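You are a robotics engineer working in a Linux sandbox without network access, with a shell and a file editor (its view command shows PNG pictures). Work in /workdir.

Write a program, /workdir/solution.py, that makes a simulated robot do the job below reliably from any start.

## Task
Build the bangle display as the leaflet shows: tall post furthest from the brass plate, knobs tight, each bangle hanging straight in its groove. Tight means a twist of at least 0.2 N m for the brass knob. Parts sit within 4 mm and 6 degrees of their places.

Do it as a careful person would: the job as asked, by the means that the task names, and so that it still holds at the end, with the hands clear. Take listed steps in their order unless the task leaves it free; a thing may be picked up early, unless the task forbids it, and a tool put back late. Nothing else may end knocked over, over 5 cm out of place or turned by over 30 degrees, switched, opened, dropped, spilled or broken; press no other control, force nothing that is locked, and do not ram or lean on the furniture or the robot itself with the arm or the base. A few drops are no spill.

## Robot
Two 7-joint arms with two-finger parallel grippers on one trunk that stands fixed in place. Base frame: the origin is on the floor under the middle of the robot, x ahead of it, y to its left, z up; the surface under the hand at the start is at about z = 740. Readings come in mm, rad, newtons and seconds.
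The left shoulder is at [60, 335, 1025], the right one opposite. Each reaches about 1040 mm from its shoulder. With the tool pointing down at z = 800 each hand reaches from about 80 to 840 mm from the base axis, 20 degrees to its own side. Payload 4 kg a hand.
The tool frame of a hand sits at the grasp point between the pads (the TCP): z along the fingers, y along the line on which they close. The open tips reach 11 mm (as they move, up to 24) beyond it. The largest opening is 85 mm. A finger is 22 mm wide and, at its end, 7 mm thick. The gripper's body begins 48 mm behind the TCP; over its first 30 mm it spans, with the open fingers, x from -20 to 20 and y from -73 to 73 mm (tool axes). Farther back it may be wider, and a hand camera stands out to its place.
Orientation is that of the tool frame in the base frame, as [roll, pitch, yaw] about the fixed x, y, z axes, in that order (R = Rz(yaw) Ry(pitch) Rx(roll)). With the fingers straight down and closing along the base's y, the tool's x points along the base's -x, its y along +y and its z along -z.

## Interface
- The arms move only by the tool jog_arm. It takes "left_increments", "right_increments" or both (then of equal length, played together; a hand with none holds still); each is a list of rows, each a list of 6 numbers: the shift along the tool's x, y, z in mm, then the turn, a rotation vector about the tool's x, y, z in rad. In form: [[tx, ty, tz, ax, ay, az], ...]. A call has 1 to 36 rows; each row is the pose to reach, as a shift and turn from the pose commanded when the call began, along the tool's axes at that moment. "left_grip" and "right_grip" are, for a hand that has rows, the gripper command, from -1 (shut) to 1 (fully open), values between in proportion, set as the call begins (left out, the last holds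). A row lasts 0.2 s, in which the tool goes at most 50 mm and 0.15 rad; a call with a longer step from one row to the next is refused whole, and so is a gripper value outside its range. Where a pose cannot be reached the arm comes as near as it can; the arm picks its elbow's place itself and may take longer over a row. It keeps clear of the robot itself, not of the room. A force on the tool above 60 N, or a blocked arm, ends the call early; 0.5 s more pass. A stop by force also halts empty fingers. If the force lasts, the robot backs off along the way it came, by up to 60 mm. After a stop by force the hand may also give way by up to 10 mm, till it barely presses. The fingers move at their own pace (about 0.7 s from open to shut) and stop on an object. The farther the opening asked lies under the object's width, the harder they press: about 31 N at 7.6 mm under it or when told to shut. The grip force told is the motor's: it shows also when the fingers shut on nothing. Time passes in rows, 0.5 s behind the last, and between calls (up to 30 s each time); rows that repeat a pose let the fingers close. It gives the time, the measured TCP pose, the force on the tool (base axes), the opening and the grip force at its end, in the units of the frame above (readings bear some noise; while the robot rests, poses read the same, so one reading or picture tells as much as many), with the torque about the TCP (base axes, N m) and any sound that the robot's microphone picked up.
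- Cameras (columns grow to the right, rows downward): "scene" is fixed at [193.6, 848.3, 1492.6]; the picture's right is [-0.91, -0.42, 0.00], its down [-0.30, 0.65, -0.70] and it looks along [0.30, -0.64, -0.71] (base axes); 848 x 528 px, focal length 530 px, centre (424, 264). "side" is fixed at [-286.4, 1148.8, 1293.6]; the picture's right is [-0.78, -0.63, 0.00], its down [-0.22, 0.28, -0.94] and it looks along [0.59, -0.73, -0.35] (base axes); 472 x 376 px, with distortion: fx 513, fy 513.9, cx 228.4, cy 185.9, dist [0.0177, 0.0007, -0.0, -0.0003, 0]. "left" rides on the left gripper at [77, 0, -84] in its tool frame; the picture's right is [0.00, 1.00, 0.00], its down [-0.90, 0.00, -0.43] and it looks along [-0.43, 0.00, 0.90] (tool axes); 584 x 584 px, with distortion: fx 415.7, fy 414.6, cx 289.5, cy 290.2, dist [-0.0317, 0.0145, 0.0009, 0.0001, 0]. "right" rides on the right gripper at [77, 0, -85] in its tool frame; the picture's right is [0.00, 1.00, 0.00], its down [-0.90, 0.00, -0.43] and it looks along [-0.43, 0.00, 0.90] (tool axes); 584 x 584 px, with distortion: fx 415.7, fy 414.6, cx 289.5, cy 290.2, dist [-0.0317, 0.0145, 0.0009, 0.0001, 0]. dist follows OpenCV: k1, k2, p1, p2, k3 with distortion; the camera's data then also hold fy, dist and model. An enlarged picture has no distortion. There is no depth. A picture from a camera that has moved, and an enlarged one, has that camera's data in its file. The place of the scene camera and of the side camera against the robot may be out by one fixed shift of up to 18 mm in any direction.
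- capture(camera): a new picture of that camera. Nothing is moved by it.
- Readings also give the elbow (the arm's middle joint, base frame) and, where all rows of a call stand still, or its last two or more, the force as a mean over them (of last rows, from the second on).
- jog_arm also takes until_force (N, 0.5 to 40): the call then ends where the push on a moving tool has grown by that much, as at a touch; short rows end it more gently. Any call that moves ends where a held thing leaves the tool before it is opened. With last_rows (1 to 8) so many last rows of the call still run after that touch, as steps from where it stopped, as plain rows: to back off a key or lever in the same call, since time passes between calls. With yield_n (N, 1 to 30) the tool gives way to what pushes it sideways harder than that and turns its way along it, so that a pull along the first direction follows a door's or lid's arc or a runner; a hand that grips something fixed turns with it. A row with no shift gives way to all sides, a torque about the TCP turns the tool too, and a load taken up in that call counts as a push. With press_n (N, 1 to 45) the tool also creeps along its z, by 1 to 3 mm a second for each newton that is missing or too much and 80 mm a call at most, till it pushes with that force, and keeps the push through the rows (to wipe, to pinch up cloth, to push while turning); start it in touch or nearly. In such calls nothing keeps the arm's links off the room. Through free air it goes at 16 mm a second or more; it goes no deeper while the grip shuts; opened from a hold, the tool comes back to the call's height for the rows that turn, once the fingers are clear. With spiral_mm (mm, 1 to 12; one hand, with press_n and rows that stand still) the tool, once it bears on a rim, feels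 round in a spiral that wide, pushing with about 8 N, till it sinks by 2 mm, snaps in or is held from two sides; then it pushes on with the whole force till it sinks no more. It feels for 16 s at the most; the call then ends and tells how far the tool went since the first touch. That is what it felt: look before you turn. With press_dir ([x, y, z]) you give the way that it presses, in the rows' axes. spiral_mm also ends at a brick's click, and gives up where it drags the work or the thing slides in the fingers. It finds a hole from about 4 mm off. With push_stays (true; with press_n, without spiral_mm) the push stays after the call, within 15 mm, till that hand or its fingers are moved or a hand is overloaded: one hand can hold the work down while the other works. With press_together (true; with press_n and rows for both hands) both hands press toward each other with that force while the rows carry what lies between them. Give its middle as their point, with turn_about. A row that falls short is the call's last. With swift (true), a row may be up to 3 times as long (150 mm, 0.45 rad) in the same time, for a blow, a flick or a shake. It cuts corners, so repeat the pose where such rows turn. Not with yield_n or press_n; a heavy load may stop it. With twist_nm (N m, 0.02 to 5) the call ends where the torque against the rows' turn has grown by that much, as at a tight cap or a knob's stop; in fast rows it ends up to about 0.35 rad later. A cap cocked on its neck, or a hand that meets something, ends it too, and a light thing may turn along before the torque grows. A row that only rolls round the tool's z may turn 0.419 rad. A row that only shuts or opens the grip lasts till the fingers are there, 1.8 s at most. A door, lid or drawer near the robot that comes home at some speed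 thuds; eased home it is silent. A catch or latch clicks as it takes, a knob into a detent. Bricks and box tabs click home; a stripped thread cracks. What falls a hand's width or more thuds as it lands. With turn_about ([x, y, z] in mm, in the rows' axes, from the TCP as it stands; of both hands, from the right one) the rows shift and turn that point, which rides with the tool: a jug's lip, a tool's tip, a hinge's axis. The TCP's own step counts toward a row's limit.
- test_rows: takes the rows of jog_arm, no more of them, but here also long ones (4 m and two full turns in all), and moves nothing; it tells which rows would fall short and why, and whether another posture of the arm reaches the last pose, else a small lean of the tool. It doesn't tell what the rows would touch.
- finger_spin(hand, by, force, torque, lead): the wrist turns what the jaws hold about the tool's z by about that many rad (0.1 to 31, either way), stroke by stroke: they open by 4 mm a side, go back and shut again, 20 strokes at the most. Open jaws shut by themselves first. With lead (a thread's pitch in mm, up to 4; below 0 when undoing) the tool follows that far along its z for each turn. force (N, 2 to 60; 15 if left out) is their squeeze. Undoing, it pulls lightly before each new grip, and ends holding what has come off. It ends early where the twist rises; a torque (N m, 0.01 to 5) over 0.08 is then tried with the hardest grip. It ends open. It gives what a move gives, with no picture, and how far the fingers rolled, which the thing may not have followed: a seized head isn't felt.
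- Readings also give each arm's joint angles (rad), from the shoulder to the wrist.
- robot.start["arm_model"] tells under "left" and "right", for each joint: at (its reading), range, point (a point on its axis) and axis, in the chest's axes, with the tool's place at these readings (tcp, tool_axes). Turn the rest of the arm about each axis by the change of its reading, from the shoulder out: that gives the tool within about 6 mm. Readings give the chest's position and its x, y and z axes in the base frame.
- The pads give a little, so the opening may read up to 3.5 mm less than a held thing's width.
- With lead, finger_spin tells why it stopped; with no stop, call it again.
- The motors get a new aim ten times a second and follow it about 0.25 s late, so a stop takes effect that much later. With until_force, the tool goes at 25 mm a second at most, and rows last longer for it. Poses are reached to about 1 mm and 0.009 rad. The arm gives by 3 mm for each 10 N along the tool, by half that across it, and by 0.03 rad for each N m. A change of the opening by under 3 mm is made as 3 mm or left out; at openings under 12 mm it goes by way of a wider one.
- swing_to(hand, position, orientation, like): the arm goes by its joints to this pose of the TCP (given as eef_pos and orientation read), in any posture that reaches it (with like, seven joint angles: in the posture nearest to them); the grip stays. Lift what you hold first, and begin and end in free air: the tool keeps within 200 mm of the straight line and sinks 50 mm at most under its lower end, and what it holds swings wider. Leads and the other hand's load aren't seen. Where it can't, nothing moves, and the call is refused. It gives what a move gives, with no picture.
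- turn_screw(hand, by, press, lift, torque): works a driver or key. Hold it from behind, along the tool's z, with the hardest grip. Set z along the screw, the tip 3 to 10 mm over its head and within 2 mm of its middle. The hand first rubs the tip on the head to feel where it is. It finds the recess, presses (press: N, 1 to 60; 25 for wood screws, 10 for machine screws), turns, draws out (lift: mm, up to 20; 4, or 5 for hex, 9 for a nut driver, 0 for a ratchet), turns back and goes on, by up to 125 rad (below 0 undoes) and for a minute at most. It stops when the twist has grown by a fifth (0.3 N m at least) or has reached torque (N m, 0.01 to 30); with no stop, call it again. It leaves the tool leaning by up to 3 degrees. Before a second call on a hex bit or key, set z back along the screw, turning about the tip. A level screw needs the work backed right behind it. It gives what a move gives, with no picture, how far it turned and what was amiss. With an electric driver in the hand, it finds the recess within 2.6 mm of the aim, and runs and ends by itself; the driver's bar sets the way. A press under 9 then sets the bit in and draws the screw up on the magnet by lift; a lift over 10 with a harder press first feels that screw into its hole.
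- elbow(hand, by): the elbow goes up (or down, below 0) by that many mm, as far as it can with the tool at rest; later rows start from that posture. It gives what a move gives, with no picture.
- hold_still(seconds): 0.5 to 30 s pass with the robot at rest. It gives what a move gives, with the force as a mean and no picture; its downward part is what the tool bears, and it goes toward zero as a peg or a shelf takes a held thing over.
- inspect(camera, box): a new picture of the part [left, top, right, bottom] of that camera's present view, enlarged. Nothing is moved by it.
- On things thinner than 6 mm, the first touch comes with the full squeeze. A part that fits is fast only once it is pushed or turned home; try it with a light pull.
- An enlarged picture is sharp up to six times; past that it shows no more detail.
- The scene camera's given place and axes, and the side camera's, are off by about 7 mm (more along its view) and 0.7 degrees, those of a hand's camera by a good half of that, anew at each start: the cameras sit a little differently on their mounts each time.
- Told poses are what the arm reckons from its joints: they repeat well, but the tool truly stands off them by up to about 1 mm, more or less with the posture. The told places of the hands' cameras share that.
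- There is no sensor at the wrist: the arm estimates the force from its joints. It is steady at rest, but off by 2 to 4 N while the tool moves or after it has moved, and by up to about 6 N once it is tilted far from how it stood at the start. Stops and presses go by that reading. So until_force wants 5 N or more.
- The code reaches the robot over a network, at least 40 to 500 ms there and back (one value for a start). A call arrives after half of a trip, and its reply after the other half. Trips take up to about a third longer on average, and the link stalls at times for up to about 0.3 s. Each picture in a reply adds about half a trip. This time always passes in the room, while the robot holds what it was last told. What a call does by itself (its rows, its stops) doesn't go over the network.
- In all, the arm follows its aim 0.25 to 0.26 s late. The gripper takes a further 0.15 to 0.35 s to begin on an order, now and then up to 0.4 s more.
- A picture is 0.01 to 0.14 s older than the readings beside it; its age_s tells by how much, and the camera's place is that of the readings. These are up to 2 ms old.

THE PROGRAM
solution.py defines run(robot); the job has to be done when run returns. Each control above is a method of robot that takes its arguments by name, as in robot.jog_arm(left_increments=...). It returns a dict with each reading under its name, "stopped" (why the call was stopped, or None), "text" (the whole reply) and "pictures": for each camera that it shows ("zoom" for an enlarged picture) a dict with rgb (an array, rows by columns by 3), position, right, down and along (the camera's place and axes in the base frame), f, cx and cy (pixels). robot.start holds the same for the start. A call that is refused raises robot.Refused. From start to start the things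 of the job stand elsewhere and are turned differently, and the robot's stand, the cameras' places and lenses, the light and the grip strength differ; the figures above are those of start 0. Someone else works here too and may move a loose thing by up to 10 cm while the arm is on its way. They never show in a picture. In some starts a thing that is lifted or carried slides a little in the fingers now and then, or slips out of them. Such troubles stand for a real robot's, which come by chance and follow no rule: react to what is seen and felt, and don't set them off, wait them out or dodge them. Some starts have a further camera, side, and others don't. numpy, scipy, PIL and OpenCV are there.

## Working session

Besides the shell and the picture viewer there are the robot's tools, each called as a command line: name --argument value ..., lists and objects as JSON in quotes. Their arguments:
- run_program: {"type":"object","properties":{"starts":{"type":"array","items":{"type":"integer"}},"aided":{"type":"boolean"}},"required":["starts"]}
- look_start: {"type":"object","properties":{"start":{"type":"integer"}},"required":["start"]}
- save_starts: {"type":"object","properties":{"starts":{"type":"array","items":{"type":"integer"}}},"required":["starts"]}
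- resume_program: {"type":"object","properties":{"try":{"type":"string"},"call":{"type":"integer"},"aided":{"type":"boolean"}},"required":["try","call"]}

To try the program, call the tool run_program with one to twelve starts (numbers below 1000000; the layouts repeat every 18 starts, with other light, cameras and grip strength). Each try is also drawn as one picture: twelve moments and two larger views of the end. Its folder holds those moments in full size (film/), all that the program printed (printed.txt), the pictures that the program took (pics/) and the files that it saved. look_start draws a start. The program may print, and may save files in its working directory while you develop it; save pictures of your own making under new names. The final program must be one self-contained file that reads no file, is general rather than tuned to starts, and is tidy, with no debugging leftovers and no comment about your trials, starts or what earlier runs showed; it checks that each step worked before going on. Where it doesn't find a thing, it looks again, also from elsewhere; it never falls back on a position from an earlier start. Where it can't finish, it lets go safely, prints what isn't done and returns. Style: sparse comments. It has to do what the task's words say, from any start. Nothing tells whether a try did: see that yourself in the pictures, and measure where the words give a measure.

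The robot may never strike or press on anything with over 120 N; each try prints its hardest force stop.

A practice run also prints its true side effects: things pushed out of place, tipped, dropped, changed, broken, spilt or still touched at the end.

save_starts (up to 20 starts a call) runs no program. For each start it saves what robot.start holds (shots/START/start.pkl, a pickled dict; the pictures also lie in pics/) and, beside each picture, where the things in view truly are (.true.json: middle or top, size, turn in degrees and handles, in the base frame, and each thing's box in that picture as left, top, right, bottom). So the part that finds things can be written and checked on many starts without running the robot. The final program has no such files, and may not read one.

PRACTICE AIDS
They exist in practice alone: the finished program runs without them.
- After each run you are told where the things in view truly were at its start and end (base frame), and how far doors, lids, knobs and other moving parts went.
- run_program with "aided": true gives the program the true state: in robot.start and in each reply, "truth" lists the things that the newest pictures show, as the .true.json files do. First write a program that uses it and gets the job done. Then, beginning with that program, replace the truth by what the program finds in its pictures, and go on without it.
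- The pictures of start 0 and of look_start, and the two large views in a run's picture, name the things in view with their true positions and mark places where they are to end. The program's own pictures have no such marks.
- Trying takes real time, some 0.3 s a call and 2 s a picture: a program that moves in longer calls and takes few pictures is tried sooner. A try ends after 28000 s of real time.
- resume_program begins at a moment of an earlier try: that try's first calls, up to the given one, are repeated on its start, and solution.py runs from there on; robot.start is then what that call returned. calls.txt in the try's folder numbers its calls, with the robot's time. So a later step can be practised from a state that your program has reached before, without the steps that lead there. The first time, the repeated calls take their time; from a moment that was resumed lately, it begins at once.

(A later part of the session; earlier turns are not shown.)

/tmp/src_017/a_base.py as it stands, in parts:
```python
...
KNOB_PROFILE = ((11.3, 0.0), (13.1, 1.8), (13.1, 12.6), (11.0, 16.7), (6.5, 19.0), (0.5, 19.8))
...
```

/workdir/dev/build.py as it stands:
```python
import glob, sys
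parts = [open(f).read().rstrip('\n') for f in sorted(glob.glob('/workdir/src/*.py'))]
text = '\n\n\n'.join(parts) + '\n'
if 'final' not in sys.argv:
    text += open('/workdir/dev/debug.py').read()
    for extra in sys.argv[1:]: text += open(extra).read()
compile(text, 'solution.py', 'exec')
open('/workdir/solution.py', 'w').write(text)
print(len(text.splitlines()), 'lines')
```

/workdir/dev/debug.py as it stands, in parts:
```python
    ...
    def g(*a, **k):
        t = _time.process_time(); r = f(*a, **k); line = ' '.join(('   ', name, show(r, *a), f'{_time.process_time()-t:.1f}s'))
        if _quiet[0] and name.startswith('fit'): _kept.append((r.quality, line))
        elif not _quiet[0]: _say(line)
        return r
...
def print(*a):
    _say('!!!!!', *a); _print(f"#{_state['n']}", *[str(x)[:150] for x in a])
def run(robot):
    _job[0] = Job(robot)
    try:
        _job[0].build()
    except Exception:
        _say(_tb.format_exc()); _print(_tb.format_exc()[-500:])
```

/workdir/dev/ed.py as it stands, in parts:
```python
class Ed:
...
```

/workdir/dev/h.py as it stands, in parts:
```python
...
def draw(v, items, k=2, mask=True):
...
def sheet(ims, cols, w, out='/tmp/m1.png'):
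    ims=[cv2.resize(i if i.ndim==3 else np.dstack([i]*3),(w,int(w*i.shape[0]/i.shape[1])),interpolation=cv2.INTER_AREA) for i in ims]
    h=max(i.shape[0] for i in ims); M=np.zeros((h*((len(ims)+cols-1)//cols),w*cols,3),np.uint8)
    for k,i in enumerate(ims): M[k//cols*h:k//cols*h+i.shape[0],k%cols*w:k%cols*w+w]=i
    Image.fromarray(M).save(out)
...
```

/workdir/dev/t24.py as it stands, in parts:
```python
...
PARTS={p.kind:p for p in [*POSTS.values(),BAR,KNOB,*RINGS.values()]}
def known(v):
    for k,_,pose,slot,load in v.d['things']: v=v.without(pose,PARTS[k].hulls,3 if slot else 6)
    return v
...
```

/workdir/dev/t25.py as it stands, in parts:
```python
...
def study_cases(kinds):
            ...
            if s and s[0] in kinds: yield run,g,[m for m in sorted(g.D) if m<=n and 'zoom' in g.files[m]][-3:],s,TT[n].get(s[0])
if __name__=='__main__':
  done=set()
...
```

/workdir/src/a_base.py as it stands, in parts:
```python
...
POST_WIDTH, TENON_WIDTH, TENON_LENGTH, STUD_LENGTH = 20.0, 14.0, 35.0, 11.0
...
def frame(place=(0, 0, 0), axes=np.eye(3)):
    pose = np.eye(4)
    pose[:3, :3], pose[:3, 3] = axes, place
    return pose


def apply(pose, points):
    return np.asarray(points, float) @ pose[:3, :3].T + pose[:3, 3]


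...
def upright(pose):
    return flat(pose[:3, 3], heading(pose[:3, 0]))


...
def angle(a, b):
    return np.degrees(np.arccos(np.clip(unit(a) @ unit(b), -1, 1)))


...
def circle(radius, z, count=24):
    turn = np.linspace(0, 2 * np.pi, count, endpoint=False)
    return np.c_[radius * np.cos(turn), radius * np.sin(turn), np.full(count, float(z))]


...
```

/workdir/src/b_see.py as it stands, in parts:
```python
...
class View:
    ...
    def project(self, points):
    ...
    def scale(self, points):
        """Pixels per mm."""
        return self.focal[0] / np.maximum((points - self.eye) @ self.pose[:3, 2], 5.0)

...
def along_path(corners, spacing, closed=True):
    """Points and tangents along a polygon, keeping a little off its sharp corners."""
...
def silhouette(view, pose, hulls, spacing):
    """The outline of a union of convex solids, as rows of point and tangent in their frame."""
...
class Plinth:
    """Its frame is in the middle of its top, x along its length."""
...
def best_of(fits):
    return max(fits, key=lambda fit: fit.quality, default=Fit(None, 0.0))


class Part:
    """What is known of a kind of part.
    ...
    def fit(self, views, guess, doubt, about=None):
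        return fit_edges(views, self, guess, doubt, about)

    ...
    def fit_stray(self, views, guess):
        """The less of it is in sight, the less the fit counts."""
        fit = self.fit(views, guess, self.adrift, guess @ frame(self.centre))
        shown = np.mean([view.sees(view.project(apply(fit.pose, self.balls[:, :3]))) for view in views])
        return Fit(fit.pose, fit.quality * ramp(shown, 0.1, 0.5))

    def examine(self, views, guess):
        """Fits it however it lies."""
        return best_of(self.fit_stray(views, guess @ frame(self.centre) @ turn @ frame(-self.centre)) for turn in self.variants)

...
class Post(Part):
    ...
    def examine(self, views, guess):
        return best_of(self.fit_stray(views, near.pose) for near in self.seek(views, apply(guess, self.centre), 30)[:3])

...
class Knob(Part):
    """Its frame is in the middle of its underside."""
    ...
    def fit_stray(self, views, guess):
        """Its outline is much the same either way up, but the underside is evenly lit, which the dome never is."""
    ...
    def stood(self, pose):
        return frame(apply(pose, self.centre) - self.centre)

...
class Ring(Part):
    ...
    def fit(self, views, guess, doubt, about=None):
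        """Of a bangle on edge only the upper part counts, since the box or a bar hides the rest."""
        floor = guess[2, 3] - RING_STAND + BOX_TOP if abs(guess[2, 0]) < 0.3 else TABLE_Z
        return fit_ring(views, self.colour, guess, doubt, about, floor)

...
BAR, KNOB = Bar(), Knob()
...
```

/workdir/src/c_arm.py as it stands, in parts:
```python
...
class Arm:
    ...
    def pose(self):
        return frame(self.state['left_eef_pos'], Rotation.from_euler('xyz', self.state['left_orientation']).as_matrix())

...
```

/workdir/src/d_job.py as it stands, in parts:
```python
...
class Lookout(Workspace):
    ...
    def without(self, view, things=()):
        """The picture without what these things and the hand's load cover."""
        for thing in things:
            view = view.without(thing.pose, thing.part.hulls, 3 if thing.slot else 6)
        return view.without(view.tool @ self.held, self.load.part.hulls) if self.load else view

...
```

```bash
cd /workdir/dev; cat > t27.py <<'EOF'
from t25 import study_cases,PARTS,known
from h import *
import sys
from multiprocessing import Pool
def kn(v): return known(v).without(v.d['plinth'],Plinth.rim,2)
C=[c for c in study_cases(('knob',))]
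pick={'72':range(6),'76':(0,3,5),'77':(0,1,2,3,4,6,9,-2,-1),'79':(1,),'81':(1,2,3,4)}
cases=[[c for c in C if c[0].endswith(r)][i] for r,idx in pick.items() for i in idx]
def one(k):
    run,g,ns,(kind,guess,pose,q),T=cases[k]; V=[kn(g(n)) for n in ns]; t=time.time()
    a=Part.examine(KNOB,V,KNOB.stood(guess)); b=Part.examine(KNOB,V,KNOB.stood(a.pose))
    f=best_of([a,b])
    s=f'{k} {run[-2:]} {ns[-1]} '+' | '.join(f'{x.quality:.2f} tilt {angle(x.pose[:3,2],Z):.0f} c {apply(x.pose,KNOB.centre)-apply(guess,KNOB.centre)}' for x in (a,b))+f' z {apply(f.pose,KNOB.centre)[2]:.1f} {time.time()-t:.0f}s'
    c=apply(f.pose,KNOB.centre); ims=[]
    for v in V:
        im=draw(v,[(KNOB,f.pose)],1)
        p,q=v.project(apply(f.pose,[(0,0,0),(0,0,30)])); cv2.arrowedLine(im,tuple(p.astype(int).tolist()),tuple(q.astype(int).tolist()),(0,0,255),1)
        u=v.project(c[None])[0]; r=int(28*v.scale(c)); im=cv2.resize(cv2.getRectSubPix(im,(2*r,2*r),tuple(map(float,u))),(200,200)); cv2.putText(im,str(k),(4,18),0,.6,(255,0,255),2); ims.append(im)
    return s,ims
if __name__=='__main__':
    ks=[int(a) for a in sys.argv[1:]] or range(len(cases))
    R=Pool(4).map(one,ks)
    print('\n'.join(r[0] for r in R))
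    if len(ks)<10: sheet([i for r in R for i in r[1]],6,200)
EOF
nproc; time python3 t27.py; python3 t27.py 3 7 8 15 16 17 >/dev/null
```

```text
2
0 72 436 0.83 tilt 55 c [-0.63 -0.68  7.1 ] | 0.84 tilt 55 c [-0.61 -0.62  6.87] z 776.5 24s
1 72 457 0.89 tilt 54 c [-1.09 -0.89  2.94] | 0.90 tilt 55 c [-1.06 -0.93  2.95] z 776.8 25s
2 72 482 0.66 tilt 86 c [-0.75 -0.36  0.5 ] | 0.66 tilt 86 c [-0.76 -0.36  0.52] z 776.8 21s
3 72 509 0.69 tilt 31 c [-5.8  -0.09  3.5 ] | 0.69 tilt 31 c [-5.82 -0.09  3.49] z 754.2 19s
4 72 530 0.79 tilt 3 c [-0.27 -0.3   2.58] | 0.80 tilt 3 c [-0.27 -0.3   2.59] z 754.8 24s
5 72 560 0.74 tilt 87 c [-2.54  0.95  0.88] | 0.74 tilt 87 c [-2.55  0.96  0.88] z 757.3 24s
6 76 232 0.32 tilt 89 c [0.5  4.66 0.2 ] | 0.34 tilt 69 c [1.09 7.38 5.84] z 806.4 25s
7 76 276 0.56 tilt 39 c [-0.78  0.03 -1.15] | 0.56 tilt 58 c [-1.23 -0.8   0.33] z 750.0 17s
8 76 354 0.60 tilt 107 c [-1.15 -1.25 -4.67] | 0.66 tilt 107 c [-1.18 -1.3  -4.92] z 747.9 16s
9 77 219 0.87 tilt 1 c [-2.08  0.85  9.32] | 0.88 tilt 0 c [-2.08  0.85  9.34] z 778.9 24s
10 77 255 0.80 tilt 90 c [ 0.1  -0.08  0.33] | 0.80 tilt 90 c [ 0.1  -0.08  0.34] z 751.0 25s
11 77 282 0.86 tilt 1 c [-3.17  0.81  2.7 ] | 0.88 tilt 1 c [-3.17  0.81  2.7 ] z 748.5 23s
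12 77 311 1.06 tilt 139 c [ 1.44 -1.47  4.1 ] | 1.07 tilt 138 c [ 1.41 -1.51  4.22] z 752.8 22s
13 77 338 0.75 tilt 93 c [ 0.1  -0.24  2.18] | 0.75 tilt 94 c [ 0.1  -0.24  2.21] z 757.3 25s
14 77 401 0.94 tilt 92 c [-3.86  1.49  4.6 ] | 0.93 tilt 93 c [-3.9   1.48  4.65] z 751.3 24s
15 77 479 0.82 tilt 89 c [-1.82  2.2   1.91] | 0.85 tilt 89 c [-1.82  2.2   1.93] z 751.5 22s
16 77 712 0.83 tilt 50 c [-0.8  -1.91  2.15] | 0.83 tilt 50 c [-0.81 -1.92  2.21] z 753.7 17s
17 77 726 0.78 tilt 32 c [ 0.21 -1.59  2.54] | 0.80 tilt 50 c [-1.09 -0.54  2.7 ] z 754.0 18s
18 79 293 0.73 tilt 2 c [-0.43 -0.25  1.76] | 0.74 tilt 2 c [-0.46 -0.26  1.78] z 779.3 21s
19 81 297 0.89 tilt 87 c [0.33 0.74 4.  ] | 0.85 tilt 88 c [0.37 0.77 4.1 ] z 757.9 16s
20 81 324 0.91 tilt 1 c [-0.58  0.24  1.31] | 0.91 tilt 1 c [-0.59  0.24  1.32] z 755.7 21s
21 81 353 0.78 tilt 88 c [-0.37  0.27  1.97] | 0.75 tilt 88 c [-0.37  0.28  2.  ] z 758.4 12s
22 81 384 0.91 tilt 1 c [-1.04  1.14 -1.66] | 0.90 tilt 1 c [-1.04  1.15 -1.66] z 755.2 24s
real	2m10.974s
user	4m17.693s
sys	0m0.854s
```

View /tmp/m1.png

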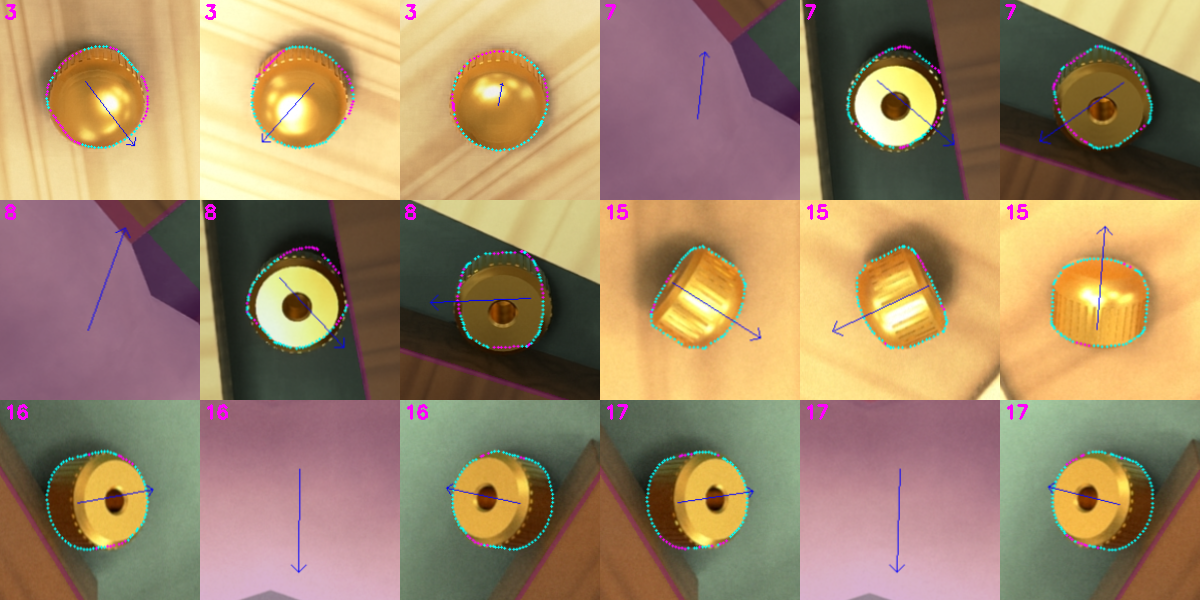

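```bash
cd /workdir/dev; cat > t28.py <<'EOF'
from t27 import *
def outline(self, view, pose):
    rows = silhouette(view, pose, self.hulls, [1.2])
    if angle(-pose[:3, 2], view.eye - pose[:3, 3]) > 65:
        return rows
    return np.vstack([rows] + [along_path(circle(radius, 0), spacing) for radius, spacing in ((KNOB_PROFILE[0][0], 1.2), (3.0, 0.6))])
if 'new' in sys.argv: Knob.outline=outline
def two(k):
    run,g,ns,(kind,guess,pose,q),T=cases[k]; V=[kn(g(n)) for n in ns]
    F=[]
    for turn in KNOB.variants:
        G=KNOB.stood(guess)@frame(KNOB.centre)@turn@frame(-KNOB.centre)
        F.append((KNOB.fit_stray(V,G),Part.fit_stray(KNOB,V,G).quality if turn[2,2]<-.3 else 0,G))
    F.sort(key=lambda f:-f[0].quality)
    out=[f for f in F][:2]+[f for f in F if f[0].pose[2,2]<-.3][:3]+[f for f in F if f[0].pose[2,2]>.95][:1]
    return f'{k} '+' | '.join(f'{x.quality:.2f} ({q:.2f}) t{angle(x.pose[:3,2],Z):.0f} from {angle(G[:3,2],Z):.0f} z{apply(x.pose,KNOB.centre)[2]:.0f}' for x,q,G in out)
print('\n'.join(Pool(2).map(two,[int(a) for a in sys.argv[1:] if a.isdigit()])))
EOF
python3 t28.py 3 7 8 12 16 17; python3 t28.py 3 7 8 12 16 17 new
```

```text
3 0.69 (0.00) t31 from 30 z754 | 0.66 (0.00) t4 from 0 z754 | 0.50 (0.68) t176 from 180 z751 | 0.47 (0.64) t169 from 150 z751 | 0.46 (0.62) t166 from 150 z751 | 0.66 (0.00) t4 from 0 z754
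7 0.56 (0.00) t39 from 30 z748 | 0.56 (0.00) t58 from 60 z750 | 0.44 (0.55) t110 from 120 z748 | 0.42 (0.55) t166 from 150 z749 | 0.39 (0.39) t116 from 120 z751 | 0.47 (0.00) t12 from 30 z751
8 0.60 (0.60) t107 from 120 z748 | 0.53 (0.00) t69 from 60 z750 | 0.43 (0.56) t145 from 150 z747 | 0.40 (0.50) t111 from 120 z750 | 0.39 (0.51) t159 from 150 z749 | 0.44 (0.00) t5 from 0 z750
12 1.06 (0.85) t139 from 120 z753 | 1.05 (0.84) t138 from 120 z753 | 1.06 (0.85) t139 from 120 z753 | 1.05 (0.84) t138 from 120 z753 | 1.02 (0.86) t140 from 150 z753 | 0.65 (0.00) t2 from 0 z754
16 0.83 (0.00) t50 from 60 z754 | 0.80 (0.00) t49 from 60 z754 | 0.61 (0.78) t151 from 150 z752 | 0.61 (0.76) t148 from 150 z752 | 0.58 (0.76) t129 from 120 z752 | 0.49 (0.00) t7 from 0 z754
17 0.78 (0.00) t32 from 30 z754 | 0.78 (0.00) t50 from 60 z754 | 0.64 (0.79) t149 from 150 z752 | 0.58 (0.77) t130 from 120 z752 | 0.57 (0.76) t150 from 150 z753 | 0.52 (0.00) t6 from 0 z755
3 0.69 (0.00) t31 from 30 z754 | 0.66 (0.00) t4 from 0 z754 | 0.41 (0.51) t116 from 120 z753 | 0.39 (0.49) t117 from 120 z752 | 0.36 (0.44) t114 from 120 z750 | 0.66 (0.00) t4 from 0 z754
7 0.67 (0.63) t174 from 150 z750 | 0.61 (0.57) t175 from 150 z750 | 0.67 (0.63) t174 from 150 z750 | 0.61 (0.57) t175 from 150 z750 | 0.56 (0.53) t174 from 150 z750 | 0.47 (0.00) t12 from 30 z751
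8 0.55 (0.54) t173 from 150 z750 | 0.53 (0.00) t69 from 60 z750 | 0.55 (0.54) t173 from 150 z750 | 0.50 (0.49) t176 from 150 z750 | 0.50 (0.49) t176 from 150 z750 | 0.44 (0.00) t5 from 0 z750
12 1.07 (0.85) t135 from 120 z753 | 1.05 (0.84) t135 from 120 z753 | 1.07 (0.85) t135 from 120 z753 | 1.05 (0.84) t135 from 120 z753 | 0.85 (0.67) t137 from 150 z753 | 0.65 (0.00) t2 from 0 z754
16 1.07 (0.86) t136 from 150 z753 | 1.00 (0.81) t135 from 120 z753 | 1.07 (0.86) t136 from 150 z753 | 1.00 (0.81) t135 from 120 z753 | 0.99 (0.80) t135 from 120 z753 | 0.49 (0.00) t7 from 0 z754
17 1.03 (0.83) t135 from 150 z753 | 1.00 (0.81) t135 from 120 z753 | 1.03 (0.83) t135 from 150 z753 | 1.00 (0.81) t135 from 120 z753 | 1.00 (0.80) t135 from 120 z753 | 0.52 (0.00) t6 from 0 z755
```

```bash
cd /workdir/dev; cat > /tmp/e2.py <<'EOF'
from ed import Ed
b=Ed('src/b_see.py')
b('''    def outline(self, view, pose):
        return silhouette(view, pose, self.hulls, [1.2])

    def fit_stray(self, views, guess):
        """Its outline is much the same either way up, but the underside is evenly lit, which the dome never is."""
''','''    def shows_underside(self, view, pose):
        return angle(-pose[:3, 2], view.eye - pose[:3, 3]) < 65

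    def outline(self, view, pose):
        rims = [along_path(circle(KNOB_PROFILE[0][0], 0), 1.2), along_path(circle(STUD_RADIUS, 0), 0.6)]
        return np.vstack([silhouette(view, pose, self.hulls, [1.2])] + rims * int(self.shows_underside(view, pose)))

    def fit_stray(self, views, guess):
        """It is likeliest to stand upright. An underside is evenly lit, which the dome never is."""
''')
b('''            if angle(-fit.pose[:3, 2], view.eye - face[0]) < 65 and view.sees''','''            if self.shows_underside(view, fit.pose) and view.sees''')
b('''(1 + 0.3 * sum(votes) / (len(votes) + 0.5)))''','''(1 + 0.1 * (fit.pose[2, 2] > 0.98) + 0.3 * sum(votes) / (len(votes) + 0.5)))''')
b('''circle(2.9, neck + 2, 12), circle(2.9, top - 0.5, 12)''','''circle(STUD_RADIUS, neck + 2, 12), circle(STUD_RADIUS, top - 0.5, 12)''')
Ed('src/a_base.py')('''POST_WIDTH, TENON_WIDTH, TENON_LENGTH, STUD_LENGTH = 20.0, 14.0, 35.0, 11.0
''','''POST_WIDTH, TENON_WIDTH, TENON_LENGTH = 20.0, 14.0, 35.0
STUD_RADIUS, STUD_LENGTH = 2.9, 11.0
''')
m=Ed('dev/mock2.py')
m("J.losses[part]=1","J.losses[part]=2")
EOF
PYTHONPATH=. python3 /tmp/e2.py; python3 t28.py 3 7 8 16 18; (timeout 500 python3 mock2.py short tall bar > /tmp/o1 2>&1 &  timeout 500 python3 mock2.py side inv ring > /tmp/o2 2>&1; wait); cut -c1-330 /tmp/o1 /tmp/o2
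```

```text
3 0.73 (0.00) t4 from 0 z754 | 0.69 (0.00) t31 from 30 z754 | 0.41 (0.52) t116 from 120 z753 | 0.40 (0.50) t117 from 120 z752 | 0.35 (0.44) t114 from 120 z750 | 0.73 (0.00) t4 from 0 z754
7 0.59 (0.55) t175 from 150 z751 | 0.57 (0.53) t174 from 150 z750 | 0.59 (0.55) t175 from 150 z751 | 0.57 (0.53) t174 from 150 z750 | 0.56 (0.52) t175 from 150 z750 | 0.47 (0.00) t12 from 30 z751
8 0.57 (0.55) t175 from 150 z750 | 0.53 (0.00) t69 from 60 z750 | 0.57 (0.55) t175 from 150 z750 | 0.50 (0.49) t176 from 150 z750 | 0.50 (0.49) t176 from 150 z750 | 0.48 (0.00) t5 from 0 z750
16 0.99 (0.80) t135 from 120 z753 | 0.98 (0.79) t135 from 120 z753 | 0.99 (0.80) t135 from 120 z753 | 0.98 (0.79) t135 from 120 z753 | 0.92 (0.74) t137 from 150 z753 | 0.54 (0.00) t7 from 0 z754
18 0.81 (0.00) t2 from 0 z779 | 0.71 (0.00) t30 from 30 z779 | 0.47 (0.61) t179 from 180 z776 | 0.45 (0.60) t155 from 150 z776 | 0.43 (0.54) t116 from 120 z777 | 0.81 (0.00) t2 from 0 z779
short ok[6,d,1] ok[1] ok[1] ok[6,d,1] ok[1] ok[6,d,1] ok[2,d,1] ok[3,d,1] ok[1] ok[18,d,1] ok[1] ok[1] ok[3,d,1] ok[5,d,1] ok[5,d,1] ok[5,d,1] ok[4,d,1] ok[5,d,1]
tall ok[3,d,1] ok[1] ok[1] ok[1] ok[1] ok[3,d,1] ok[1] ok[1] ok[3,d,1] ok[3,d,1] ok[3,d,1] ok[1] ok[1] ok[3,d,1] ok[3,d,1] ok[1] ok[10,d,1] ok[1]
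bar ok[1,d,0] ok[1,d,0] ok[1,d,0] ok[1,d,0] ok[1,d,0] ok[1,d,0] ok[1,d,0] ok[1,d,0] ok[1,d,0] ok[1,d,0] ok[1,d,0] ok[1,d,0] ok[1,d,0] ok[1,d,0] ok[1,d,0] ok[1,d,0] ok[1,d,0] ok[1,d,0]
side ok[3,d,0] ok[3,d,0] ok[1,d,0] ok[1,d,0] ok[9,d,1,d,0] ok[1,d,0] ok[3,d,0] ok[3,d,0] ok[3,d,0] ok[1,d,0] ok[9,d,1,d,0] ok[2,d,0] ok[3,d,0] ok[1,d,0] ok[16,d,2,d,0] ok[1,d,0] ok[2,d,0] ok[3,d,0]
inv ok[6,d,1,d,0] ok[6,d,1,d,0] ok[6,d,1,d,0] ok[6,d,1,d,0] ok[6,d,1,d,0] ok[6,d,1,d,0] ok[6,d,1,d,0] ok[6,d,1,d,0] ok[6,d,1,d,0] ok[6,d,1,d,0] ok[6,d,1,d,0] ok[6,d,1,d,0] ok[6,d,1,d,0] ok[6,d,1,d,0] ok[6,d,1,d,0] ok[6,d,1,d,0] ok[6,d,1,d,0] ok[6,d,1,d,0]
ring ok[1] ok[1] ok[1] ok[1] ok[1] ok[1] ok[1] ok[1] ok[1] ok[1] ok[1] ok[1] ok[] ok[1] ok[1] ok[1] ok[1] ok[1]
```

```bash
cd /workdir; python3 dev/build.py; rm -rf /tmp/src_018; cp -r src /tmp/src_018; df -h /workdir | tail -1
```

```text
2075 lines
/dev/vda        252G  4.8G   77G   6% /
```

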